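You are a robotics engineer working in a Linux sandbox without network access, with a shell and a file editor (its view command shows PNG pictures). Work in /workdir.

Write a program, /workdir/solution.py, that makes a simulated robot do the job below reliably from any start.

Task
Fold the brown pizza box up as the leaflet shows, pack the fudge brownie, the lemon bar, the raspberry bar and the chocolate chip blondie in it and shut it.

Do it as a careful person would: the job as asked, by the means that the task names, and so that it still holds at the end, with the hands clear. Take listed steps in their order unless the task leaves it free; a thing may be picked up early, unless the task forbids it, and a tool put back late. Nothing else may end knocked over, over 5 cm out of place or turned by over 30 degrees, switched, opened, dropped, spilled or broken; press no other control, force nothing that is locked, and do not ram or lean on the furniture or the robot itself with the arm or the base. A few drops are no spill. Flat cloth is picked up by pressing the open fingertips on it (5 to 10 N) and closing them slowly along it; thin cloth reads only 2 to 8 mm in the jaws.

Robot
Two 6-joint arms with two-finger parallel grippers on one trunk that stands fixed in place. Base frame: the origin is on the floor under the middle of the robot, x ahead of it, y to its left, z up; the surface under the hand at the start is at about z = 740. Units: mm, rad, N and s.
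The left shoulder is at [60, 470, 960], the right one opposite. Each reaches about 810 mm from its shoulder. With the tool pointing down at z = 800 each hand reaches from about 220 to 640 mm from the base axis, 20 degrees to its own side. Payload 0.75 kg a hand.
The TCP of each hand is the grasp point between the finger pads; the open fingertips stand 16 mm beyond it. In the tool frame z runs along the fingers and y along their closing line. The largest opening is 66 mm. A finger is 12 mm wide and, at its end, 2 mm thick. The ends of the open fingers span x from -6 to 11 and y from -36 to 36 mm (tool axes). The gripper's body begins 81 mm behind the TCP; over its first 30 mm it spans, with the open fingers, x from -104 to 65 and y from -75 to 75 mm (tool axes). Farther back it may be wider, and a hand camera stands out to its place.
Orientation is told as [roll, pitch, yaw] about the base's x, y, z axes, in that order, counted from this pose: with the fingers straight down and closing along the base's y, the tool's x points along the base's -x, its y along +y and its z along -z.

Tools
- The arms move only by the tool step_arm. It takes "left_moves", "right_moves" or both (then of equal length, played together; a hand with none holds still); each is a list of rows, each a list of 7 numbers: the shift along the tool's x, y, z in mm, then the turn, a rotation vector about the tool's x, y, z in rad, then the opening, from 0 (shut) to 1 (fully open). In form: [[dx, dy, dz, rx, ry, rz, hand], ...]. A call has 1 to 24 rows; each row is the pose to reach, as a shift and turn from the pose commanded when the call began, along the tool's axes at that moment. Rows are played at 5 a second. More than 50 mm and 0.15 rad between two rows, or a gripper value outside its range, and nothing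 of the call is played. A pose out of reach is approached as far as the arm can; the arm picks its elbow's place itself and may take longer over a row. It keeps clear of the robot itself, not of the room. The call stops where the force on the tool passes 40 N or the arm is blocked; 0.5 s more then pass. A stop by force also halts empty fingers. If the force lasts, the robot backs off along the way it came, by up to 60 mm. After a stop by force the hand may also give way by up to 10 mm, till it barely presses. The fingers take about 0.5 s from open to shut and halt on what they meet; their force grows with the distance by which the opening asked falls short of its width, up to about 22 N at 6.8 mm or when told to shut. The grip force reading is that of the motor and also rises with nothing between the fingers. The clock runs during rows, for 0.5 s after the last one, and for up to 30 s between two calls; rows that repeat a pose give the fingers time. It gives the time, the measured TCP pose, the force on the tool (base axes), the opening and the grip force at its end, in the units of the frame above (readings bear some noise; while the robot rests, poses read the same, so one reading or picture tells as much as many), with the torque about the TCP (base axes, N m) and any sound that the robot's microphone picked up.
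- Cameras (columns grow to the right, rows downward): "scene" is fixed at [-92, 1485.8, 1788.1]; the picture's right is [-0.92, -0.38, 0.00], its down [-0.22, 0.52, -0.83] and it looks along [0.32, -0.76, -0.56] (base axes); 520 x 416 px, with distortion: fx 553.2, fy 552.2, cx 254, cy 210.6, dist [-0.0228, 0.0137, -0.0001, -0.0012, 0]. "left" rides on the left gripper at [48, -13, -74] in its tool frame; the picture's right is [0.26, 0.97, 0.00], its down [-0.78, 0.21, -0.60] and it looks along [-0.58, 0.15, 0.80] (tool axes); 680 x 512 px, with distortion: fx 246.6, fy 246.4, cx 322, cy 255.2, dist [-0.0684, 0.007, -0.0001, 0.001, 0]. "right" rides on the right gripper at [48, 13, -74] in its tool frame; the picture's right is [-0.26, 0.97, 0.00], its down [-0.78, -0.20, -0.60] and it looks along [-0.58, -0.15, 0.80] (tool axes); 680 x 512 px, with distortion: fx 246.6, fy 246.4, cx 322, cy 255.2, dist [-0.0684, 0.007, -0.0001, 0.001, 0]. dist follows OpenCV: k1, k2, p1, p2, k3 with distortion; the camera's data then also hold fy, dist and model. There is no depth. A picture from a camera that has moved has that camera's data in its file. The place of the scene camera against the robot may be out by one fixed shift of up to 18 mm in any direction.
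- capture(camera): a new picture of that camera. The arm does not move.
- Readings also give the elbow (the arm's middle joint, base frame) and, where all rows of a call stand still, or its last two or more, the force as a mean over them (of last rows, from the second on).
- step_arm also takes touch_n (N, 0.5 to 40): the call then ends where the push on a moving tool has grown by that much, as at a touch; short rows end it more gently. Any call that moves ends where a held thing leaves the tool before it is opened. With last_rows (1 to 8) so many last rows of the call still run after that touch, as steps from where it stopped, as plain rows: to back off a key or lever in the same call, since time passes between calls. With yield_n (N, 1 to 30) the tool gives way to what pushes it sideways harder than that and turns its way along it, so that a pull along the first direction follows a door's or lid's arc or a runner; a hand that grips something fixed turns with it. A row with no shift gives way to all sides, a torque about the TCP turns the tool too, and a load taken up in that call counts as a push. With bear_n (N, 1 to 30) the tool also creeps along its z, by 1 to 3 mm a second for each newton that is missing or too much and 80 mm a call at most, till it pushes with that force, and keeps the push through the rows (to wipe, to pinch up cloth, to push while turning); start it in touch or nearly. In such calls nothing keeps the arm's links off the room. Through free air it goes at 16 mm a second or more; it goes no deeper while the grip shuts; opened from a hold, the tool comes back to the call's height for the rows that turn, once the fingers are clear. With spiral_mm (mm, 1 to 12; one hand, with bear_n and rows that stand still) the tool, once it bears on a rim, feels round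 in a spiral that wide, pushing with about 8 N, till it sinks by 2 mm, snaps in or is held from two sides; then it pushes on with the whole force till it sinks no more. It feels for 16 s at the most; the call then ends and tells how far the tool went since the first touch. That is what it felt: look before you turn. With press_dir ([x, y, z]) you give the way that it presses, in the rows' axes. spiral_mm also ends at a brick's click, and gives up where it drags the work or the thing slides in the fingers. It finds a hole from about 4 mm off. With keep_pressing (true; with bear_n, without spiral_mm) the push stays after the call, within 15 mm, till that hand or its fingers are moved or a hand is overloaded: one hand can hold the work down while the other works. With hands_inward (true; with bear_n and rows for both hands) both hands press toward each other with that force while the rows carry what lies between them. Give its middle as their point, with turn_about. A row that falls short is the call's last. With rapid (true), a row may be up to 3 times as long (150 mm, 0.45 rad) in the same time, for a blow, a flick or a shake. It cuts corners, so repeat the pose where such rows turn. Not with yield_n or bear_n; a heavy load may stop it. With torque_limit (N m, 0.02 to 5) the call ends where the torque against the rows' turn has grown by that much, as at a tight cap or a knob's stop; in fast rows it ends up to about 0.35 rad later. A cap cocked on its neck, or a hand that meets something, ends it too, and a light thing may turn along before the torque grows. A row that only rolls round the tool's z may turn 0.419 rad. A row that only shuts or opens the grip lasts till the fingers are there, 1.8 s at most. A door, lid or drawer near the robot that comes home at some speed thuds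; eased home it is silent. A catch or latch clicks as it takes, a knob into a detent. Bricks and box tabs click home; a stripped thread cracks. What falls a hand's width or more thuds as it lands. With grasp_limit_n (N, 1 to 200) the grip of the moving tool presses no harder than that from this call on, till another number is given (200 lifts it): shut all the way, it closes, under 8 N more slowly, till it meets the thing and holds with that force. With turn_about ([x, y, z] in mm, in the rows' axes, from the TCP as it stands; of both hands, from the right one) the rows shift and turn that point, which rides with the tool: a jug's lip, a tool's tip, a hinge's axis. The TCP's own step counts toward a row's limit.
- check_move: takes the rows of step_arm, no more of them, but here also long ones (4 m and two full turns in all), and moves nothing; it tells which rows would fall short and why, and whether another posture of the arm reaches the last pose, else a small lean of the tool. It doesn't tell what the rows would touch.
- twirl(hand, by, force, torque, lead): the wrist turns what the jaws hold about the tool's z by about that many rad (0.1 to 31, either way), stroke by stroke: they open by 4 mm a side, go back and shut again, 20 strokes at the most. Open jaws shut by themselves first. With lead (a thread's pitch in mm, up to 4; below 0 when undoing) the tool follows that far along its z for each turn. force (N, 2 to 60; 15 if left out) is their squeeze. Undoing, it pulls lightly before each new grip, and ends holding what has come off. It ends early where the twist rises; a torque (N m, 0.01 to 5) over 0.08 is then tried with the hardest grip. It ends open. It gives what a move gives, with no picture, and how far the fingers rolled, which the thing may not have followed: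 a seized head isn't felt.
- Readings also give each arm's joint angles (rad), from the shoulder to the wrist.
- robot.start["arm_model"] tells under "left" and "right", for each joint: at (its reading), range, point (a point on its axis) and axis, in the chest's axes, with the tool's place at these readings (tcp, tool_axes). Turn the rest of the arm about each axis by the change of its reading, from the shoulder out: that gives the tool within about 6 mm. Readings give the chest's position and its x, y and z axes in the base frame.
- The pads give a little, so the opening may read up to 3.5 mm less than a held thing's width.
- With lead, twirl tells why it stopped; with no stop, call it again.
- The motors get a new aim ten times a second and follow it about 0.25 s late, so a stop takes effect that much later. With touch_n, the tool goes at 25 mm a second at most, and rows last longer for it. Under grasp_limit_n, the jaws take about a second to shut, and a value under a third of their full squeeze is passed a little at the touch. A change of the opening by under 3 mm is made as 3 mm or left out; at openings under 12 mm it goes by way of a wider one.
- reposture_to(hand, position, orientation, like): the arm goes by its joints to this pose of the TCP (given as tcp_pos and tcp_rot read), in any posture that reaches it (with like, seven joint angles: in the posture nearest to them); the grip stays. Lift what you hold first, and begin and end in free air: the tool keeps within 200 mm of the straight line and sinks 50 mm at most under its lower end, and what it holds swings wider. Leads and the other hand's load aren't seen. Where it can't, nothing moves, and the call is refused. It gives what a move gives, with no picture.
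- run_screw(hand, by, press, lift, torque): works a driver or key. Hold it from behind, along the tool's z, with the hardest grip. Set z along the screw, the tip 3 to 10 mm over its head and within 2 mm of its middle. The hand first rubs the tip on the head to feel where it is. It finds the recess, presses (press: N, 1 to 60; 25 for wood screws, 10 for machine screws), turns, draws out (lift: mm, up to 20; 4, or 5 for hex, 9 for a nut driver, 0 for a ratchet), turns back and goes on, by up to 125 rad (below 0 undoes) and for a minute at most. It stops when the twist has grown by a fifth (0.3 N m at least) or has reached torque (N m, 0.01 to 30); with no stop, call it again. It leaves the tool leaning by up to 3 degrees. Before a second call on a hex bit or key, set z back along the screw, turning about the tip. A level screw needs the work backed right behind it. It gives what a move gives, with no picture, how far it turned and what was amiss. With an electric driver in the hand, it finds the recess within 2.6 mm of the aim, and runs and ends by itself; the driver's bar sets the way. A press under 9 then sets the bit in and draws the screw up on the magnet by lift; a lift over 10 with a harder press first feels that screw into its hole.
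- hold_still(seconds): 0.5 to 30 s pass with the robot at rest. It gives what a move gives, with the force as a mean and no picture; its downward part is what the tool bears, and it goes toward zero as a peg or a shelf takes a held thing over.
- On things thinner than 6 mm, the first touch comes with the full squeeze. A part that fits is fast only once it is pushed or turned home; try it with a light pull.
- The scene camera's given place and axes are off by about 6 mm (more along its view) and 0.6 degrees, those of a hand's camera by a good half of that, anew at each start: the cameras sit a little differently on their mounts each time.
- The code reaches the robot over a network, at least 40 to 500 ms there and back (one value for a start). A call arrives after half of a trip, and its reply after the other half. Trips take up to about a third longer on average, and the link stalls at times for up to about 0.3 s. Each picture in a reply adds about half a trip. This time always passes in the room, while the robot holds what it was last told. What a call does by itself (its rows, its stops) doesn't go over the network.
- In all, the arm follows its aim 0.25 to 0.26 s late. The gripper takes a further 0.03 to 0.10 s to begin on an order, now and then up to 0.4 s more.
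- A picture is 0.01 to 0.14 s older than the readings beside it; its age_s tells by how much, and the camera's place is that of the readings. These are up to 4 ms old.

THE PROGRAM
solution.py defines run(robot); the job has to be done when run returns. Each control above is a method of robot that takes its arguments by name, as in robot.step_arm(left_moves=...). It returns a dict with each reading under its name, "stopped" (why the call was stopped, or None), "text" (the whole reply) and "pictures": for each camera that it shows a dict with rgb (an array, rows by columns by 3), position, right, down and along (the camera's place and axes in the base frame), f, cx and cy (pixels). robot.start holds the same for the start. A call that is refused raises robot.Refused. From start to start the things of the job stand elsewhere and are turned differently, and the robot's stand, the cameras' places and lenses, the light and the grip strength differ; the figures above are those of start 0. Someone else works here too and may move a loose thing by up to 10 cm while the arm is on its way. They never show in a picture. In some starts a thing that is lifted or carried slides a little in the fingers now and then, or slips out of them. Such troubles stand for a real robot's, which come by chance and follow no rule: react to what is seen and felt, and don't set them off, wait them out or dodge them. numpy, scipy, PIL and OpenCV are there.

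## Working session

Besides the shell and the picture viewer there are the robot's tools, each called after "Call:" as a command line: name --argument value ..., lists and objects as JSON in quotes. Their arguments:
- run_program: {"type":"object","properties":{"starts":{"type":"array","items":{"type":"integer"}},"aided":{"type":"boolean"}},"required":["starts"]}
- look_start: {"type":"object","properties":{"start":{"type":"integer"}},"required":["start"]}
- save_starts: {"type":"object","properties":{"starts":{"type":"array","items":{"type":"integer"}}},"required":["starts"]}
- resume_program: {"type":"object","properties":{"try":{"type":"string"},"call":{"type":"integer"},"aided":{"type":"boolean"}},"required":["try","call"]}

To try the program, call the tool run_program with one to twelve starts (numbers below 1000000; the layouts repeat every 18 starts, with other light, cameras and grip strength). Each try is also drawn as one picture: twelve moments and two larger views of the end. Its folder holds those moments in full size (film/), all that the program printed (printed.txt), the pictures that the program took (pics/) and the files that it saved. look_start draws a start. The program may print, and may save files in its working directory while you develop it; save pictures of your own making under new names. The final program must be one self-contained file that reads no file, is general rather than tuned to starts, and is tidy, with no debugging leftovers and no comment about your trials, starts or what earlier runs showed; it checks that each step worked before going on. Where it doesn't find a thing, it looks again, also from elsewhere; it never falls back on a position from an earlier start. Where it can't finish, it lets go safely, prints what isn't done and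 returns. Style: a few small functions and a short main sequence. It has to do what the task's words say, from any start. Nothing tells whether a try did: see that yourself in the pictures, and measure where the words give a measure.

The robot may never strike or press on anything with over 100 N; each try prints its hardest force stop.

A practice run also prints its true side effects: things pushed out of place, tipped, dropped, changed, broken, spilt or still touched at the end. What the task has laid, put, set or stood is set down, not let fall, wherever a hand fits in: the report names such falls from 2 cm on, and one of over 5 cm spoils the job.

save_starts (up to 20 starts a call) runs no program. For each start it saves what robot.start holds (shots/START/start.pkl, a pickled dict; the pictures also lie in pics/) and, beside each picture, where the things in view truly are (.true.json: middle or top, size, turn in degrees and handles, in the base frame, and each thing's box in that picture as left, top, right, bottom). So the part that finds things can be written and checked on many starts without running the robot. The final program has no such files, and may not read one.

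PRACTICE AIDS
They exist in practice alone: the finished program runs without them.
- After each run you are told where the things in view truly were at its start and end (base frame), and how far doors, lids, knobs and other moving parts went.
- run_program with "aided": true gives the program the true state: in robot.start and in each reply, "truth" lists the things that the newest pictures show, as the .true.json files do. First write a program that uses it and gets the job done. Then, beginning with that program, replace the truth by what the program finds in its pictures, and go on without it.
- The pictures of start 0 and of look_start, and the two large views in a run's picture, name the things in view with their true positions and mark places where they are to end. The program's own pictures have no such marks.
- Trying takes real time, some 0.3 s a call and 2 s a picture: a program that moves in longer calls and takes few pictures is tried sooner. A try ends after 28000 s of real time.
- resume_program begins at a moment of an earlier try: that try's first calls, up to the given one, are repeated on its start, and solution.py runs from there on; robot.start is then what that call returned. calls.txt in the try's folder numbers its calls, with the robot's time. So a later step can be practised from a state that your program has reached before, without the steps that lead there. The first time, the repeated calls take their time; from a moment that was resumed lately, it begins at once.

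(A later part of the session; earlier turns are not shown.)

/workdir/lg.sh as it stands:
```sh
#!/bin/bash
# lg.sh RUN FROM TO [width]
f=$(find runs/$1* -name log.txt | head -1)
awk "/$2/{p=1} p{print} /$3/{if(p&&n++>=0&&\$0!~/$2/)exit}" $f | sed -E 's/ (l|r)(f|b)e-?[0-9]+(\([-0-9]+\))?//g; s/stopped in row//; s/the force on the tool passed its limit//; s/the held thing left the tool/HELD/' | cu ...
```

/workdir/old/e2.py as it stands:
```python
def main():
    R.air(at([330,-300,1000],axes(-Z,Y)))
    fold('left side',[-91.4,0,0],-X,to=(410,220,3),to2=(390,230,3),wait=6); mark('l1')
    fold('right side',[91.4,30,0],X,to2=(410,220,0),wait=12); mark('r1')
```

```bash
cd /workdir; cat src/bars.py src/job.py src/dev.py src/e1.py src/head.py src/front.py
```

```text
# ---------------------------------------------------------------- the bars
# The colour of each one's top against the table's: log(red / green), log(green / blue), log(green).
BARS = {'fudge brownie': (0.33, 0.15, -1.15), 'lemon bar': (0.08, 0.84, 0),
        'raspberry bar': (0.98, -0.11, -1.3), 'chocolate chip blondie': (0.23, 0.51, -0.25)}
# The same for card and for the table, each in light and in shade.
GROUNDS = [(0.18, 0.29, -0.35), (0.22, 0.31, -1.2), (0, 0, 0), (0, 0, -1.2)]
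SLOTS = [(36, -38), (-36, -38), (36, 39), (-36, 39)]
BAR_TOP, BAR_GRIP = TABLE + 22.5, TABLE + 7


def cells(low, high, size, z):
    return np.mgrid[low[0]:high[0]:size, low[1]:high[1]:size, z:z + 1].T[0].swapaxes(0, 1)


def tints(views, grid, blur):
    logs = np.log(cv2.medianBlur((from_above(views, grid, 16).clip(0, 1.27) * 200).astype(np.uint8), blur) / 200 + 0.04)
    return np.dstack([-np.diff(logs), logs[..., 1]])


def fit_rectangle(like, grid, yaws):
    """Where a bar's top fits a map of likeness best: (share that fits, middle, heading of its long side)."""
    like, size = like.astype(np.float32), grid[1, 0, 0] - grid[0, 0, 0]
    around, fits = cells((-48, -48), (48.1, 48.1), size, 0), []
    for yaw in yaws:
        outside = (abs(around @ turn(Z, yaw))[..., :2] - (32, 21)).max(2)
        top = np.clip(0.5 - outside / size, 0, 1)
        ring = (1 - top) * (outside < 6)
        score = cv2.filter2D(like, -1, top / top.sum() - 0.7 * ring / ring.sum(), borderType=cv2.BORDER_CONSTANT)
        fits.append((score.max(), grid.reshape(-1, 3)[score.argmax()], yaw))
    return max(fits, key=lambda fit: fit[0])


def find_bar(views, name, low, high):
    """A bar's middle and the heading of its long side, between two corners; None if it is not seen there."""
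    grid = cells(low, high, 2, BAR_TOP)
    apart = norm((tints(views, grid, 5)[:, :, None] - np.array([*BARS.values(), *GROUNDS])) * (1, 1, 0.2), axis=3)
    like = (apart.argmin(2) == list(BARS).index(name)) & (apart.min(2) < 0.33)
    share, middle, yaw = fit_rectangle(like, grid, range(0, 180, 10))
    rough = share  #D
    if share < 0.55:
        print('rough', name, round(share, 2), middle)  #D
        return None
    grid = cells(middle - 60, middle + 61, 1, BAR_TOP)
    tint = tints(views, grid, 7)
    colour = np.median(tint[48:73, 48:73], (0, 1))
    like = np.exp(-(((tint - colour) / (0.06 + 0.12 * colour[0], 0.06 + 0.1 * abs(colour[1]), 0.25)) ** 2).sum(2) ** 2 / 4)
    share, middle, yaw = fit_rectangle(like, grid, yaw + np.arange(-12, 13, 1.5))
    bar_seen(name, middle, yaw, rough, share)  #D
    return (middle, yaw) if share > 0.42 else None


def overlook(left, right, box, relay, round_):
    """Pictures from above of the box and of the table beside it, from other places in each round."""
    shift, views = 40 * np.array([sin(140 * round_), cos(140 * round_), 0]), []
    for arm, place in ((right, (500, -140, 1000)), (right, (440, -330, 1000)), (left, relay + (-30, 20, 220)), (left, box.point(-20, 20, 270))):
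        arm.travel(arm.drawn_in(at(place + shift, leaning(32, arm.away(place + shift), 160))))
        arm.go(arm.T, 66, grasp_limit_n=200)
        views.append(arm.view())
    if not box.locate(views[2:]):
        look(left, box, [0, 0, 0], -Y, 240)
    else: compare(box, views)  #D
    return views


def gripping(middle, toward, tilt, height=0):
    return at([*middle[:2], BAR_GRIP + 11 * sin(tilt) + height], leaning(tilt, toward))


def best_grip(arm, middle, yaw, tilts):
    """The easiest way to take a bar across its short side: (strain, heading, tilt)."""
    toward = yaw if cos(yaw - arm.away(middle)) > 0 else yaw + 180
    strains = [arm.strain(np.r_[middle[:2], TABLE + 20][None], leaning(tilt, toward)[None, :, 2])[0] + tilt / 200 for tilt in tilts]
    return min(strains), toward, tilts[np.argmin(strains)]


def pick(arm, name, middle, toward, tilt):
    """Take a bar lightly, looking again from close by. Tells whether it is held."""
    arm.travel(gripping(middle, toward, tilt, 40) @ pose(-85 * Z))
    for _ in range(3):
        arm.go(gripping(middle, toward, tilt) @ pose(-95 * Z), 66, step=30)
        found = find_bar([arm.view()], name, middle - 90, middle + 90)
        if not found or norm((found[0] - middle)[:2]) > 30:
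            return False
        shift, middle, toward = norm((found[0] - middle)[:2]), found[0], toward + (found[1] - toward + 90) % 180 - 90
        if shift < 8:
            break
    arm.go(gripping(middle, toward, tilt) @ pose(-30 * Z), 64)
    arm.go(gripping(middle, toward, tilt), step=6)
    arm.go(arm.T, 0, rest=8, grasp_limit_n=4.5)
    trace(arm, 'grip')  #D
    if 35 < arm.gap < 46:
        return True
    release(arm)
    return False


def release(arm):
    arm.go(arm.T, min(max(arm.gap + 12, 52), 66), rest=2)
    arm.go(arm.T @ pose(-100 * Z), step=14)


def carry(arm, goal, height):
    """Carry the held bar at this height over a goal and set it down there, unless it slips out on the way."""
    if not arm.joints_for([pose(height * Z) @ between(arm.T, goal, t) for t in np.linspace(0, 1, 9)] + [goal]):
        release(arm)
        raise Trouble(f'the {arm.hand} hand cannot carry the bar that far')
    for T, step in ((pose(height * Z) @ arm.T, 10), (pose(height * Z) @ goal, 18), (pose(6 * Z) @ goal, 10), (goal, 3)):
        arm.go(T, step=step)
        if step == 3 or arm.gap < 33: trace(arm, 'carry')  #D
        if arm.gap < 33:
            break
    release(arm)


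def best_relay(left, right, spots, free, tilt):
    """Of spots with so much room round them, the best for passing a bar from the right hand to the left: (middle, heading)."""
    bother = ((56 - free).clip(0) / 5) ** 2 + left.strain(spots + 20 * Z, -Z[None]) + spots[:, 1] / 200
    totals = {toward: bother + right.strain(spots + 20 * Z, leaning(tilt, toward)[None, :, 2]) for toward in (20, 40, 60, 80)}
    toward = min(totals, key=lambda toward: totals[toward].min())
    print('   spot', spots[totals[toward].argmin()], toward, round(totals[toward].min(), 1))  #D
    return spots[totals[toward].argmin()], toward


def bare_spots(views, box):
    """Spots on the table before the box, and how much bare room each one has now."""
    grid = cells((box.room.edge, -200), (600, 260), 2, TABLE + 2)
    tint = tints(views, grid, 3)
    bare = (abs(tint[..., :2]).max(2) < 0.15) & (tint[..., 2] > -1.2)
    bare &= tint[..., 2] > cv2.morphologyEx(tint[..., 2], cv2.MORPH_CLOSE, square(7)) - 0.2
    free = 2 * cv2.distanceTransform(np.pad(bare, 1).astype(np.uint8), cv2.DIST_L2, 5)[1:-1:4, 1:-1:4].ravel()
    spots = grid[::4, ::4].reshape(-1, 3)
    return spots, np.minimum(free, (abs(xf(inv(box.base), spots))[:, :2] - 112).max(1))


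def is_packed(box, middle, yaw):
    """Whether a bar lies on the floor clear of where the wings and the flap come down."""
    corners = middle + np.array([(32, 21, 0), (32, -21, 0), (-32, 21, 0), (-32, -21, 0)]) @ turn(Z, yaw).T
    return abs(xf(inv(box.base), corners)[:, :2] - 2 * Y[:2]).max() < 80


def pass_over(views, left, right, box, name, place):
    """Bring a bar within the left hand's reach. Gives its new place, or None if it was not held."""
    strain, toward, tilt = best_grip(right, *place, (20, 26, 32, 38))
    print('   R grip', name, round(strain, 1), toward, tilt)  #D
    place_there, resting = best_relay(left, right, *bare_spots(views, box), tilt), right.T
    held = pick(right, name, place[0], toward, tilt)
    if held:
        carry(right, gripping(*place_there, tilt, 0), 32)
    right.rise(60)
    right.travel(resting)
    return place_there if held else None


def put_in(left, box, name, place, slot):
    _, toward, tilt = best_grip(left, *place, (0, 8, 15))
    if pick(left, name, place[0], toward, tilt):
        carry(left, gripping(box.point(*slot, 0), box.yaw - 90, tilt, -1.5), 62)
    left.rise(60)


def pack_bars(left, right, box):
    """Bring the bars into the box one by one, going each time by what is seen."""
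    def strain(place):
        return best_grip(left, *place, (0, 8, 15))[0]

    spots = box.room.CELLS[::2, ::2].reshape(-1, 3)
    relay, _ = best_relay(left, right, spots, np.minimum(box.room.clearance(spots), spots[:, 0] - box.room.edge) - 6, 26)
    box.room.keep_free(relay, 66)
    make_room(left, box, [(left, (*slot, 10), -Z) for slot in SLOTS])
    box.spread[:] = 0.2
    for round_ in range(20):
        views = overlook(left, right, box, relay, round_)
        places = {name: find_bar(views, name, (box.room.edge - 30, -420), (780, 420)) for name in BARS}
        seen = {name: place for name, place in places.items() if place}
        loose = [name for name in seen if not is_packed(box, *seen[name])]
        if len(seen) == len(BARS) and not loose:
            return
        if loose and (len(seen) == len(BARS) or round_ % 3 == 2):
            name = min(loose, key=lambda name: strain(seen[name]))
            others = [place[0] for other, place in seen.items() if other != name]
            slot = max(SLOTS, key=lambda slot: min([norm(box.point(*slot, 22) - other) for other in others] + [68]))
            place = seen[name] if strain(seen[name]) < 3 else pass_over(views, left, right, box, name, seen[name])
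            if place:
                put_in(left, box, name, place, slot)
        if round_ > 9: raise Trouble('rounds')  #D
    raise Trouble('not all the bars are in the box')


# ---------------------------------------------------------------- the job
def find_box(left, right, box):
    box.room = Room(survey((left, right), box), box)
    gauge(box)  #D
    watch(right, box)


JOB = [('find the box', find_box), ('fold up the sides', fold_sides), ('turn in the ears', fold_ears),
       ('crease the front', crease_front), ('lock the front wall', lock_front),
       ('fold in the wings and the flap', fold_lid_flaps), ('raise the back wall', raise_lid),
       ('pack the bars', pack_bars), ('shut the lid', close_box)]


def stand_clear(left, right, box):
    """Let go, and take both hands up and away from the box."""
    for arm in (left, right):
        arm.q, arm.lean = arm.q_read, np.zeros(6)
        arm.command = arm.aim()
        with suppress(Trouble, arm.robot.Refused):
            arm.load()
            arm.go(arm.T, 66, rest=2, grasp_limit_n=200)
            arm.rise(max(TABLE + 280 - arm.T[2, 3], 0))
    with suppress(Trouble, right.robot.Refused):
        watch(right, box)


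def attempt(step, left, right, box):
    """Do a step, and start it afresh if it goes wrong. Tells whether it is done."""
    for _ in range(3):
        try:
            step(left, right, box)
            mark(step.__name__)  #D
            return True
        except (Trouble, left.robot.Refused) as trouble:
            flush()  #D
            print(f'Trouble: {trouble}.')
            stand_clear(left, right, box)
            if S.setdefault('troubles', []).append(1) or len(S['troubles']) >= PATIENCE: break  #D
    return False


def run(robot):
    left, right, box = Arm(robot, 'left'), Arm(robot, 'right'), Box()
    left.other, right.other = right, left
    for done, (_, step) in enumerate(JOB):
        if not attempt(step, left, right, box):
            print('Not done:', ', '.join(name for name, _ in JOB[done:]))
            return
    print('The box is folded, packed and shut.')
import pickle, base64, time
np.set_printoptions(precision=1, suppress=True, linewidth=220)
import builtins
LOG = open('log.txt', 'w')
def print(*a): builtins.print(*a, file=LOG, flush=True)
TRUTH = {}; CALLS = 0; S = {}; CLOCK = [0]; TR = []; OUT = []
TN = {'front wall': 'front', 'wall top': 'top', 'inner wall': 'inner', 'back wall': 'back', 'lid': 'lid', 'lid flap': 'flap', 'left side': 'left', 'right side': 'right'}
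class Counted:
    def __init__(s, r): s._r = r; s.start = r.start; s.Refused = r.Refused
    def __getattr__(s, n):
        f = getattr(s._r, n)
        def g(**k):
            global CALLS
            r = f(**k); CALLS += 1; CLOCK[0] = r.get('time_s', CLOCK[0])
            for t in r.get('truth', []):
                m = t['name'].replace('brown pizza box', '').strip() or 'box'; TRUTH[TN.get(m, m.replace('lid wing', 'wing'))] = t
            return r
        return g
def short(n): return ''.join(w[0] for w in n.split()) if ' ' in n else n[:2]
def extras(r):
    e = [l for l in r['text'].split('\n') if not l.startswith(('left_', 'right_', 'time_s', 'chest', 'left joints', 'right joints', 'stops so far', 'hardest press')) and l]
    if e: flush(); print('   !', CALLS, str(e).replace('the commanded pose is now the measured one', '').replace('(the readings are from after the stop)', '').replace('approached as far as the arm can', '')[:200])
    if 'out of reach' in r['text']:
        OUT.append(1)
        if len(OUT) > 12: raise Trouble('too many out of reach')
def tangles(): return {n: t['now'] for n, t in TRUTH.items() if 'now' in t}
def flush():
    if TR: print('    ', ' '.join(TR)); TR.clear()
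def trace(arm, tag):
    a = tangles(); old = S.get('ta', {}); S['ta'] = a
    b = TRUTH.get('box'); p = np.r_[b['centre'][:2], b['yaw'], b['tilt']] if b else np.zeros(4); o = S.get('tp', p); S['tp'] = p
    if norm(p - o) > 3: tag += '<' + ','.join(f'{v:.0f}' for v in p - o) + '>'
    TR.append(f"{tag}[g{arm.gap:.0f} F{arm.force[2]:.0f} " + ','.join(f'{short(n)}{v:.0f}' for n, v in a.items() if abs(v - old.get(n, 0)) > 1.5) + ']')
def compare(box, views, tag=''):
    flush(); b = TRUTH.get('box'); a = tangles(); S['ta'] = a
    if b: S['tp'] = np.r_[b['centre'][:2], b['yaw'], b['tilt']]
    S['looks'] = S.get('looks', 0) + 1
    pickle.dump(dict(calls=CALLS, T=[(v.camera, v.T) for v in views], before=getattr(box, 'before', None), after=(box.base, box.angles, box.spread), truth=(b, a), gauge=S.get('gauge')), open(f'look_{CALLS:04d}.pkl', 'wb'))
    err = ''
    if b:
        G = S.get('gauge', np.eye(4)) @ box.base; err = f"err {G[:2, 3] - b['centre'][:2]} {heading(G[:3, 0]) - b['yaw']:.1f}" + (f" TILT{b['tilt']}" if b['tilt'] else '')
    print(f'{CALLS} {CLOCK[0]:.0f}s {tag}', box.base[:2, 3].round().astype(int), f'{box.yaw:.0f} sh{box.share:.2f}{box.alt}', err,
          ' '.join(f"{short(n)}{v:.0f}" + (f'({a[n]:.0f})' if n in a and abs(a[n] - v) > 2.5 else '') for n, v in zip(BLANK.names, box.angles) if (abs(v) > 2 or abs(a.get(n, 0)) > 2) and (box.spread[BLANK.names.index(n)] > 0.3 or abs(a.get(n, v) - v) > 4)))
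def gauge(box):
    b = TRUTH.get('box')
    if b: S['gauge'] = on_table(*b['centre'][:2], b['yaw']) @ inv(box.base); print('gauge', offset(inv(box.base) @ S['gauge'] @ box.base))
def mark(name):
    flush()
    st = dict(calls=CALLS, S=S, TRUTH=TRUTH, box={**box.__dict__, 'room': box.room and box.room.__dict__}, arms=[{k: (v.__dict__ if isinstance(v, Chain) else v) for k, v in a.__dict__.items() if k not in ('robot', 'other')} for a in (L, R)])
    pickle.dump(st, open(f'state_{name}.pkl', 'wb')); print('== mark', name, CALLS, f'{CLOCK[0]:.0f}s')
def run(robot):
    global CALLS, L, R, box
    robot = Counted(robot); box = Box()
    if RESUME:
        st = pickle.loads(base64.b64decode(RESUME)); CALLS = st['calls']; S.update(st['S']); TRUTH.update(st['TRUTH']); box.__dict__.update(st['box']); A = []
        if box.room: d = box.room; box.room = Room.__new__(Room); box.room.__dict__.update(d)
        for d in st['arms']:
            a = Arm.__new__(Arm); a.clicks = 0; a.__dict__.update(d); a.robot = robot; A.append(a)
            for k in ('told', 'true'): c = Chain.__new__(Chain); c.__dict__.update(d[k]); setattr(a, k, c)
        L, R = A
    else: L, R = Arm(robot, 'left'), Arm(robot, 'right')
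    L.other, R.other = R, L
    try: main()
    except Trouble as t: flush(); print('TROUBLE', t)
    flush()
def bar_seen(name, middle, yaw, rough, share):
    t = TRUTH.get(name); G = S.get('gauge', np.eye(4)); p = xf(G, middle)
    TR.append(f"{name.split()[-2][:3]}({middle[0]:.0f},{middle[1]:.0f},{yaw:.0f} {rough:.2f}/{share:.2f}" + (f" e{p[0] - t['centre'][0]:.0f},{p[1] - t['centre'][1]:.0f},{(yaw - t['yaw']) % 180 - 90:.0f} z{t['centre'][2]:.0f})" if t else ')'))
PATIENCE = 2
def main():
    for name, step in JOB:
        if not attempt(step, L, R, box): return
"""Fold a pizza box from its flat blank, pack four bars in it and shut it.

The hand cameras first look at the flat blank from many sides, which tells where it lies and how the
arms differ from their readings. From then on a model of the box, with an angle for each crease, is
fitted to new pictures before and after each thing that is done to it.
"""
# ---------------------------------------------------------------- the front wall
PROD = leaning(70, 80)


def crease_front(left, right, box):
    """Work the creases of the inner wall and of the front wall, so that they give when the wall is rolled."""
    crease(left, box, 'inner', 52.3, 82, 146)
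    crease(left, box, 'front', 60, 46, 94)


def prod(box, y, z):
    """The shut right fingers coming from the front near the wall's left end, their lower corner at (y, z)."""
    return box.base @ at([-62, y, z], PROD, (11, 0, TIP))


def along_chain(y, links):
    """The point (y, z) that is reached from a crease at y by (length, angle from the table) links."""
    return np.array([y, CARD / 2]) + sum(length * np.array([np.sign(y) * cos(a), sin(a)]) for length, a in links)


def bear_on_wall(right, box, weight, rows=3, z=57):
    """Press the front wall's top down and a little inward."""
    push = -weight * Z + min(7, 0.3 * weight) * box.base[:3, 1]
    right.press([(prod(box, -82, z), 0)] * rows, push, (15, 0, 0))
    trace(right, f'N{weight}')  #D


def stand_front(left, right, box):
    """Tip the front wall upright between the left jaws, and hand it over to the right fingers on its top."""
    jaws = look(left, box, [45, -96.5, 0], -Y, 130)
    right.go(right.T, 0)
    right.travel(prod(box, -190, 130))
    tilt, z = land(left, jaws, min(front_reach(box) + 4, 52), 66, 18)
    x = jaws.inner_x(left.T, 66)
    gap = 59.8 * sin(38) - x * cos(38) - 7
    for start, end in (((tilt, 66), (30, 66)), ((30, 66), (38, gap))):
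        left.press([(jaws.inner(x, z, a, g), g) for a, g in steps(start, end, 8)], -18 * Z, jaws.tip(-60), grasp_limit_n=10)
        trace(left, f'a{end[0]}')  #D
    right.go(prod(box, -82, 85))
    right.go(prod(box, -82, 70), step=8)
    right.go(prod(box, -82, 63), step=3)
    for weight in (6, 13, 20):
        bear_on_wall(right, box, weight, z=61)
    left.load(-3 * Z)
    left.go(jaws.inner(x, z + 1, 38, 66), 66, step=3, rest=1)
    left.load()
    left.go(jaws.inner(x - 18, 18, 38, 66), step=6)
    left.go(jaws.inner(x - 70, 90, 38, 66), step=14)
    trace(left, 'out')  #D
    return jaws


def roll_in(left, right, box, jaws):
    """Turn the inner wall down with the left hand while the right one presses its tabs into their slots.

    The crease on top is stiff. It gives a little more each time that the jaws ease off under the push.
    """
    # The outer fingertip's x and z and the opening, then the pushes that follow.
    keys = [((10, 100, 56), ()), ((10, 54, 56), (24,)), ((3, 49, 48), ()), ((3, 40, 43), (28,)), ((2.5, 30, 37), ()),
            ((2, 20, 24), (30,)), ((2, 15, 16), (30,))]
    keys += [((2, 15, 9.5), (33, 34, 34)), ((2, 15, 14.5), (34, 14))] * 7
    left.go(jaws.outer(10, 100, 0, 56), 56)
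    clicks = right.clicks
    for (start, _), (end, weights) in zip(keys, keys[1:]):
        left.load(-2 * Z, jaws.tip(-40))
        path = [(jaws.outer(x, z, 0, gap), gap) for x, z, gap in steps(start, end, 5)]
        left.follow(path + path[-1:] * (5 if end[2] < 20 else 0), grasp_limit_n=14)
        trace(left, f'z{end[1]}')  #D
        if left.force[2] > 18:
            break
        for weight in weights:
            if right.clicks == clicks:
                bear_on_wall(right, box, weight, 8 if weight > 33 else 3)
        if right.clicks > clicks:
            for weight in (20, 27, 27):
                bear_on_wall(right, box, weight, z=55)
            break
    right.load()
    right.go(prod(box, -82, 80), step=4)
    right.go(prod(box, -190, 130))
    left.load()
    left.go(left.T, 66, rest=2)
    left.rise(100)
    return right.clicks > clicks


def lock_front(left, right, box):
    """Stand the front wall up and roll the inner wall over till its tabs hold."""
    for _ in range(4):
        make_room(left, box, [(left, (45, -140, 0), -Z), (left, (45, -75, CARD), -sin(38) * Y - cos(38) * Z),
                              (right, (-62, -150, 110), PROD[:, 2]), (right, (-62, -80, 45), PROD[:, 2])])
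        for sx, side in SIDES.items():
            if box[side] < 87:
                take_wall(left, box, sx)
        mark('square')  #D
        clicked = roll_in(left, right, box, stand_front(left, right, box))
        watch(right, box)
        for name, angle in (('front', 90), ('top', 88), ('inner', 90)) if clicked else (('front', 55), ('top', 25), ('inner', 85)):
            box.expect(name, angle, 4 if clicked else 15)
        look(left, box, [0, -96.5, 0], -Y, 130)
        if box['front'] > 82:
            for name in ('front', 'top', 'inner', 'left', 'right', 'left front ear', 'right front ear'):
                box.expect(name, 90, 0.2)
            return
    raise Trouble('the front wall does not lock')
```

```bash
cd /workdir; ls v | tail -20; ls runs | tail -12; df -h . | tail -1
```

```text
a.png
b.png
cal.pkl
design.pkl
fits.pkl
lin.pkl
sc0.png
sc1.png
servo.pkl
103_start12
104_start12
105_start12
106_start0
106_start4
106_start9
107_start18
107_start20
107_start23
107_start24
107_start33
107_start35
/dev/vda        252G  4.1G   78G   5% /
```

```bash
cd /workdir; ./lg.sh 107_start24 "mark raise_lid" "XXX" 330 | tail -42; echo; ./lg.sh 107_start20 "mark pack_bars" "XXX" 330
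```

```text
== mark raise_lid 1060 1709s
   spot [316. -28. 740.] 20 -0.1
1072 1722s  [475 168] -1 sh0.93 err [2. 1.] -0.3 to90(83) in90(96)
   R grip chocolate chip blondie 0.1 -6.0 20
   spot [308. -32. 742.] 20 -0.2
     fud(680,-241,-2 0.82/0.85 e-2,-1,-0 z754) lem(685,-166,-3 0.91/0.84 e-3,-1,0 z754) ras(571,-234,-4 0.87/0.65 e-1,-1,0 z754) chi(576,-159,-6 0.87/0.89 e-2,-1,1 z754) chi(577,-159,173 0.87/0.91 e-1,-1,0 z754) grip[g41 F1 ] carry[g41 F0 ] chi(303,-34,18 0.91/0.86 e-2,1,-2 z750) grip[g41 F0 ] carry[g41 F1 ]
1111 1788s  [475 167] -1 sh0.90 err [2.3 0.6] -0.2 to90(83) in90(96)
   R grip raspberry bar 0.1 356.0 20
   spot [308. -32. 742.] 20 -0.2
     fud(680,-241,-2 0.89/0.85 e-2,-1,-0 z754) lem(685,-166,-3 0.90/0.82 e-3,-1,0 z754) ras(571,-235,176 0.82/0.60 e-1,-2,1 z754) chi(512,128,88 0.95/0.89 e1,1,-0 z753) ras(570,-234,-6 0.88/0.71 e-2,-1,-1 z754) grip[g39 F2 ] carry[g39 F2 ] ras(303,-34,18 0.91/0.84 e-2,1,-2 z750) grip[g38 F4 ] carry[g38 F6 ]
1150 1854s  [474 168] -1 sh0.79 err [1.5 1.1] -0.4 to90(83) in90(96)
   R grip lemon bar 9.5 -3.0 38
   spot [308. -32. 742.] 20 -0.2
     fud(666,-240,-2 0.70/0.64 e-16,1,-0 z754) lem(683,-166,-3 0.85/0.74 e-5,-1,0 z754) ras(440,128,92 0.90/0.66 e2,1,2 z753) chi(512,127,88 0.90/0.89 e1,-0,-0 z753) lem(685,-167,-3 0.88/0.82 e-3,-2,0 z754) grip[g41 F3 ] carry[g41 F1 ] lem(306,-31,18 0.91/0.86 e-1,-0,-2 z750) grip[g41 F3 ] carry[g41 F1 ]
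1189 1922s  [475 168] -1 sh0.91 err [2.  1.1] -0.1 to90(83) in90(96)
rough raspberry bar 0.0 [ 222.  -420.   762.5]
     fud(680,-240,-2 0.91/0.84 e-2,0,-0 z754) lem(510,204,92 0.94/0.84 e2,-0,2 z753) chi(512,128,90 0.94/0.90 e1,1,1 z753)
1201 1933s  [475 167] -1 sh0.91 err [2.  0.5] -0.2 to90(83) in90(96)
   R grip fudge brownie 0.2 -1.5 32
   spot [308. -32. 742.] 20 -0.2
     fud(680,-241,-2 0.86/0.85 e-2,-1,-0 z754) lem(510,204,92 0.94/0.82 e2,-0,2 z753) ras(440,128,92 0.89/0.68 e2,1,2 z753) chi(512,127,88 0.94/0.91 e1,-0,-0 z753) fud(682,-241,-2 0.91/0.86 e-0,-1,-0 z754) grip[g38 F1 ] carry[g38 F1 ] fud(304,-30,20 0.91/0.88 e-2,1,0 z750) grip[g37 F5 ] carry[g37 F2 ]
1240 2001s  [474 168] -1 sh0.95 err [1.7 1.4] -0.3 to90(83) in90(96)
     fud(439,203,88 0.90/0.87 e2,-0,-0 z753) lem(510,204,88 0.95/0.84 e2,-0,-2 z753) ras(439,129,92 0.90/0.68 e1,2,2 z753) chi(512,127,88 0.95/0.88 e1,-0,-0 z753)
== mark pack_bars 1240 2001s
1243 2009s  [474 168] -1 sh0.87 err [0.9 1.1] -0.4 to90(83) in90(96) ba38(35) li15 fl54
== mark ready 1243 2009s
     l22[g57 F-2 li20,lbe88,ba70,rbe88] l28[g57 F-0 li25,ba90,rbe90] l50[g57 F0 li44] l66[g57 F1 li60] f82[g0 F1 lw87,li56] f104[g0 F1 ] f102[g0 F0 li62] f99[g0 F2 li68] l90[g57 F17 li75,fl44]
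1273 2089s  [479 164] -0 sh0.79 err [1.4 1.5] -0.9 to90(83) in90(96) ba93(51) li84(53) fl68(44)
== mark close_box 1273 2089s

== mark pack_bars 1189 2344s
1192 2353s  [454 148] 4 sh0.90 err [0.1 1.9] -0.1 to90(84) in90(95) ba43(34) li5(17) fl49(44)
== mark ready 1192 2353s
     l22[g57 F-2 li20,ba70,rbe88,lbe88] l28[g57 F3 li26,ba90,rbe90] l50[g57 F0 li45] l66[g57 F0 li60] f82[g0 F1 li57,rw87,fl78] f104[g0 F0 fl83] f102[g0 F1 li63,fl44] f99[g0 F-1 li69] l90[g57 F12 li80,fl8]
1222 2443s  [459 145] 4 sh0.80 err [-0.1  2.7] 0.4 to90(84) in90(95) ba85(52) li93(58) fl57(-3)
== mark close_box 1222 2443s
```

```bash
cd /workdir; for s in 18 23 33 20; do echo "--- $s"; grep -o -E "(ras|fud|lem|chi)\([^)]*\) grip\[[^]]*\]( carry\[[^]]*\])*" $(find runs/107_start$s -name log.txt) | sed -E 's/\([^)]*\)//' | tr '\n' ';' | cut -c1-900; echo; done; ls runs/107_start23; cat runs/107_start23/*.txt | grep -i -E "broken|dent|side effect" | head
```

```text
--- 18
chi grip[g41 F3 ] carry[g41 F1 ];chi grip[g41 F3 ];ras grip[g35 F2 ];ras grip[g34 F3 ];

--- 23
chi grip[g41 F3 ] carry[g41 F2 ];chi grip[g41 F3 ] carry[g41 F4 ];lem grip[g41 F2 ];lem grip[g41 F1 ] carry[g41 F2 ];ras grip[g37 F0 ] carry[g37 F0 ];ras grip[g34 F5 ];ras grip[g33 F5 ];ras grip[g33 F5 ];ras grip[g33 F3 ];ras grip[g33 F5 ];ras grip[g33 F4 ];ras grip[g32 F4 ];ras grip[g32 F2 ];ras grip[g32 F3 ];ras grip[g32 F4 ];ras grip[g32 F4 ];ras grip[g32 F5 ];fud grip[g35 F2 ] carry[g35 F0 ];fud grip[g37 F5 ] carry[g37 F6 ];ras grip[g32 F4 ];

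--- 33
lem grip[g41 F1 ] carry[g41 F1 ];lem grip[g41 F4 ] carry[g41 F7 ];fud grip[g35 F1 ] carry[g35 F0 ];fud grip[g37 F3 ] carry[g37 F6 ];chi grip[g41 F1 ] carry[g41 F1 ];chi grip[g41 F1 ] carry[g41 F4 ];ras grip[g37 F1 ] carry[g37 F1 ];ras grip[g35 F2 ];ras grip[g34 F3 ];ras grip[g35 F4 ];ras grip[g34 F2 ];ras grip[g34 F2 ];ras grip[g33 F5 ];ras grip[g33 F1 ];ras grip[g33 F1 ];ras grip[g33 F4 ];ras grip[g33 F4 ];

--- 20
chi grip[g40 F4 ] carry[g40 F4 ];chi grip[g41 F4 ] carry[g41 F3 ];lem grip[g41 F4 ] carry[g41 F1 ];lem grip[g41 F4 ] carry[g41 F1 ];ras grip[g40 F2 ] carry[g40 F0 ];ras grip[g39 F4 ] carry[g39 F2 ];fud grip[g36 F2 ] carry[g36 F0 ];fud grip[g36 F0 ] carry[g36 F2 ];

calls.txt
film
film.png
log.txt
look_0046.pkl
look_0087.pkl
look_0118.pkl
look_0141.pkl
look_0144.pkl
look_0155.pkl
look_0158.pkl
look_0200.pkl
look_0229.pkl
look_0253.pkl
look_0256.pkl
look_0276.pkl
look_0279.pkl
look_0299.pkl
look_0302.pkl
look_0313.pkl
look_0316.pkl
look_0336.pkl
look_0339.pkl
look_0350.pkl
look_0353.pkl
look_0373.pkl
look_0376.pkl
look_0387.pkl
look_0390.pkl
look_0433.pkl
look_0463.pkl
look_0486.pkl
look_0489.pkl
look_0532.pkl
look_0565.pkl
look_0568.pkl
look_0579.pkl
look_0582.pkl
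look_0592.pkl
look_0643.pkl
look_0646.pkl
look_0657.pkl
look_0660.pkl
look_0701.pkl
look_0731.pkl
look_0755.pkl
look_0758.pkl
look_0769.pkl
look_0772.pkl
look_0811.pkl
look_0840.pkl
look_0863.pkl
look_0866.pkl
look_0908.pkl
look_0937.pkl
look_0966.pkl
look_0969.pkl
look_0980.pkl
look_0983.pkl
look_1001.pkl
look_1018.pkl
look_1030.pkl
look_1069.pkl
look_1110.pkl
look_1145.pkl
look_1166.pkl
look_1187.pkl
look_1208.pkl
look_1229.pkl
look_1240.pkl
look_1251.pkl
look_1263.pkl
look_1284.pkl
look_1305.pkl
look_1326.pkl
look_1338.pkl
look_1359.pkl
look_1380.pkl
look_1401.pkl
look_1422.pkl
look_1461.pkl
look_1482.pkl
pics
printed.txt
solution.py
state_crease_front.pkl
state_find_box.pkl
state_fold_ears.pkl
state_fold_lid_flaps.pkl
state_fold_sides.pkl
state_lock_front.pkl
state_raise_lid.pkl
state_square.pkl
```

```bash
cd /workdir; cat offv.py; cat dry.py; cat src/e2.py; head -c 1500 shots/0/pics/000_scene.true.json 2>/dev/null || ls shots/0
```

```text
import pickle,glob,json,time,sys,os
from PIL import Image
for f in ('geo','blank','view','arm','box','survey','room','hands','front','lid','bars'):
    if os.path.exists(f'/workdir/src/{f}.py'): exec(open(f'/workdir/src/{f}.py').read())
np.set_printoptions(precision=1,suppress=True,linewidth=220)
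from tools import load,sheet
def draw(v,frames,angles,scale=1.5,reach=3):
    im=cv2.resize(np.clip(v.rgb*210,0,255).astype(np.uint8),None,fx=scale,fy=scale,interpolation=cv2.INTER_CUBIC)
    i,p,n,o,off,top=v.matches(frames,angles,np.ones(len(BLANK.owner),bool),reach)
    for u,oo,t in zip(v.pixels(p),o,top):
        c=(255,0,0) if t<0.25 else (0,200,0) if oo else (0,80,255)
        cv2.circle(im,tuple((((u+0.5)*scale-0.5)*8).round().astype(int)),12,c,-1,cv2.LINE_AA,3)
    return im
class Fake:
    def __init__(s,n): s.start=pickle.load(open(f'/workdir/shots/{n}/start.pkl','rb'))
def arms(n=0):
    r=Fake(n); L,R=Arm(r,'left'),Arm(r,'right'); L.other,R.other=R,L; return L,R
HAND=np.array([(0,36,16),(0,-36,16),(0,75,-81),(0,-75,-81),(65,0,-70),(-125,30,-105),(-125,-30,-105),(-125,0,-150),(45,0,-200),(-45,0,-200),(0,45,-200),(0,-45,-200)],float)
def look_of(d,n):
    P=pickle.load(open(glob.glob(f'{d}/**/look_{n:04d}.pkl',recursive=True)[0],'rb'))
    k=sum('capture' in l for l in open(d+'/calls.txt') if l.split() and l.split()[0].strip(':.').isdigit() and int(l.split()[0].strip(':.'))>n)
    f=[x[:-4] for x in sorted(glob.glob(d+'/pics/*.png'),key=lambda x:int(os.path.basename(x).split('_')[0]))]; f=f[:len(f)-k]
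    while not all(x.endswith(c) for (c,_),x in zip(P['T'],f[-len(P['T']):])): f=f[:-1]
    f=f[-len(P['T']):]
    V=[]
    for (c,T),x in zip(P['T'],f): assert x.endswith(c),(x,c); v=View(load(x),c); v.T=T; V.append(v)
    b=Box(); b.base,b.angles,b.spread=P['before']; b.angles=b.angles.copy(); b.spread=b.spread.copy()
    tb,ta=P['truth']; true=np.array([ta.get(k,np.nan) for k in BLANK.names])
    return V,b,P['after'],true,(inv(P['gauge'])@on_table(*tb['centre'][:2],tb['yaw']) if tb else None)
def looks(d): return sorted(int(x[-8:-4]) for x in glob.glob(f'{d}/**/look_*.pkl',recursive=True))
"""python dry.py : runs the built solution.py (with RESUME) against a kinematic mock; prints reach/wrist margins."""
import sys,numpy as np
G={'__name__':'sol'}; exec(open('solution.py').read(),G); globals().update({k:G[k] for k in ('pose','Rot','DOWN','inv','xf','Z','norm')})
class Mock:
    Refused=type('Refused',(Exception,),{}); start={}; t=0; worst={}
    def reply(s,text=''):
        r=dict(stopped=None,text=text,time_s=s.t)
        for a in (G['L'],G['R']):
            T=a.told.tool(a.q); h=a.hand
            r.update({h+'_tcp_pos':T[:3,3],h+'_tcp_rot':Rot.from_matrix(T[:3,:3]@DOWN).as_euler('xyz'),h+'_joint angles':np.insert(a.q,2,0),h+'_contact_force':-a.force_asked,h+'_moment':np.zeros(3),h+'_finger_gap':a.opening or 41})
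            if s.last.get(h) is None or norm(s.last[h]-a.q)>1e-4:
                s.last[h]=a.q.copy()
                if '-v' in sys.argv: print(f'  {h[0]} tip',xf(inv(G['box'].base)@a.T,(0,0,16)).round(),'wrist',xf(a.T,(0,0,-200)).round(),'q',np.degrees(a.q).round())
        return r
    last={}
    def step_arm(s,**k):
        rows=k.get('left_moves') or k.get('right_moves'); s.t+=len(rows)*0.2+0.7
        assert len(rows)<=24
        return s.reply('click' if 'click' in sys.argv and len(rows)==24 else '')
    def reposture_to(s,**k): s.t+=3; return s.reply()
    def hold_still(s,seconds): s.t+=seconds; return s.reply()
    def capture(s,camera): return {}
G['Arm'].view=lambda s:None
G['Box'].locate=lambda s,*a:True
G['compare']=lambda *a:None
G['trace']=lambda *a:None
G['mark']=lambda n:print('mark',n,Mock.t)
G['run'](Mock())
PATIENCE = 1
def main():
    for name in ('left front ear','right front ear','left back ear','right back ear'): box.expect(name,0)
    try: fold_ears(L,R,box)
    except Trouble as t: print(t)
    for name in ('front', 'top', 'inner', 'left', 'right', 'left front ear', 'right front ear'): box.expect(name, 90, 0.2)
    for name, step in JOB[5:7]+JOB[8:]:
        print(name, attempt(step, L, R, box))
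{"time_s": 0.0, "things": [{"name": "brown pizza box", "centre": [458.0, 199.0, 741.0], "size": [183.0, 193.0, 3.0], "yaw": 17.0, "tilt": 0, "foot_top_z": [740.0, 743.0], "box": [213, 216, 278, 257]}, {"name": "fudge brownie", "centre": [595.0, -283.0, 754.0], "size": [42.0, 64.0, 20.0], "yaw": 74.0, "tilt": 0, "foot_top_z": [744.0, 764.0], "box": [253, 150, 272, 162]}, {"name": "brown pizza box inside", "top": [457.0, 201.0, 743.0], "size": [156.0, 156.0], "yaw": 17.0}, {"name": "lemon bar", "centre": [619.0, -213.0, 754.0], "size": [42.0, 64.0, 20.0], "yaw": 72.0, "tilt": 0, "foot_top_z": [744.0, 764.0], "box": [241, 156, 260, 170]}, {"name": "raspberry bar", "centre": [491.0, -247.0, 754.0], "size": [42.0, 64.0, 20.0], "yaw": 70.0, "tilt": 0, "foot_top_z": [744.0, 764.0], "box": [275, 158, 295, 172]}, {"name": "chocolate chip blondie", "centre": [515.0, -177.0, 754.0], "size": [42.0, 64.0, 20.0], "yaw": 68.0, "tilt": 0, "foot_top_z": [744.0, 764.0], "box": [262, 166, 282, 180]}, {"name": "brown pizza box left front ear", "centre": [380.0, 48.0, 741.0], "handles": [[397.0, 29.0, 741.0]], "moves": "turns", "axis": [-0.96, -0.29, 0.0], "pivot": [371.0, 76.0, 741.0], "now": -0.0, "shut_open": [90.0, 0.0], "box": [278, 209, 293, 221]}, {"name": "brown pizza box left side", "centre": [345.0, 165.0, 741.0], "moves": "turns", "axis": [-0.29, 0.96, 0.0], "pivot": [370.0, 173.0, 741.0], "now": 0.0, "shut_open": [90.0, 0.0], "box": [273, 220, 293, 257]}, {"name": "brown pizza box fro
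```

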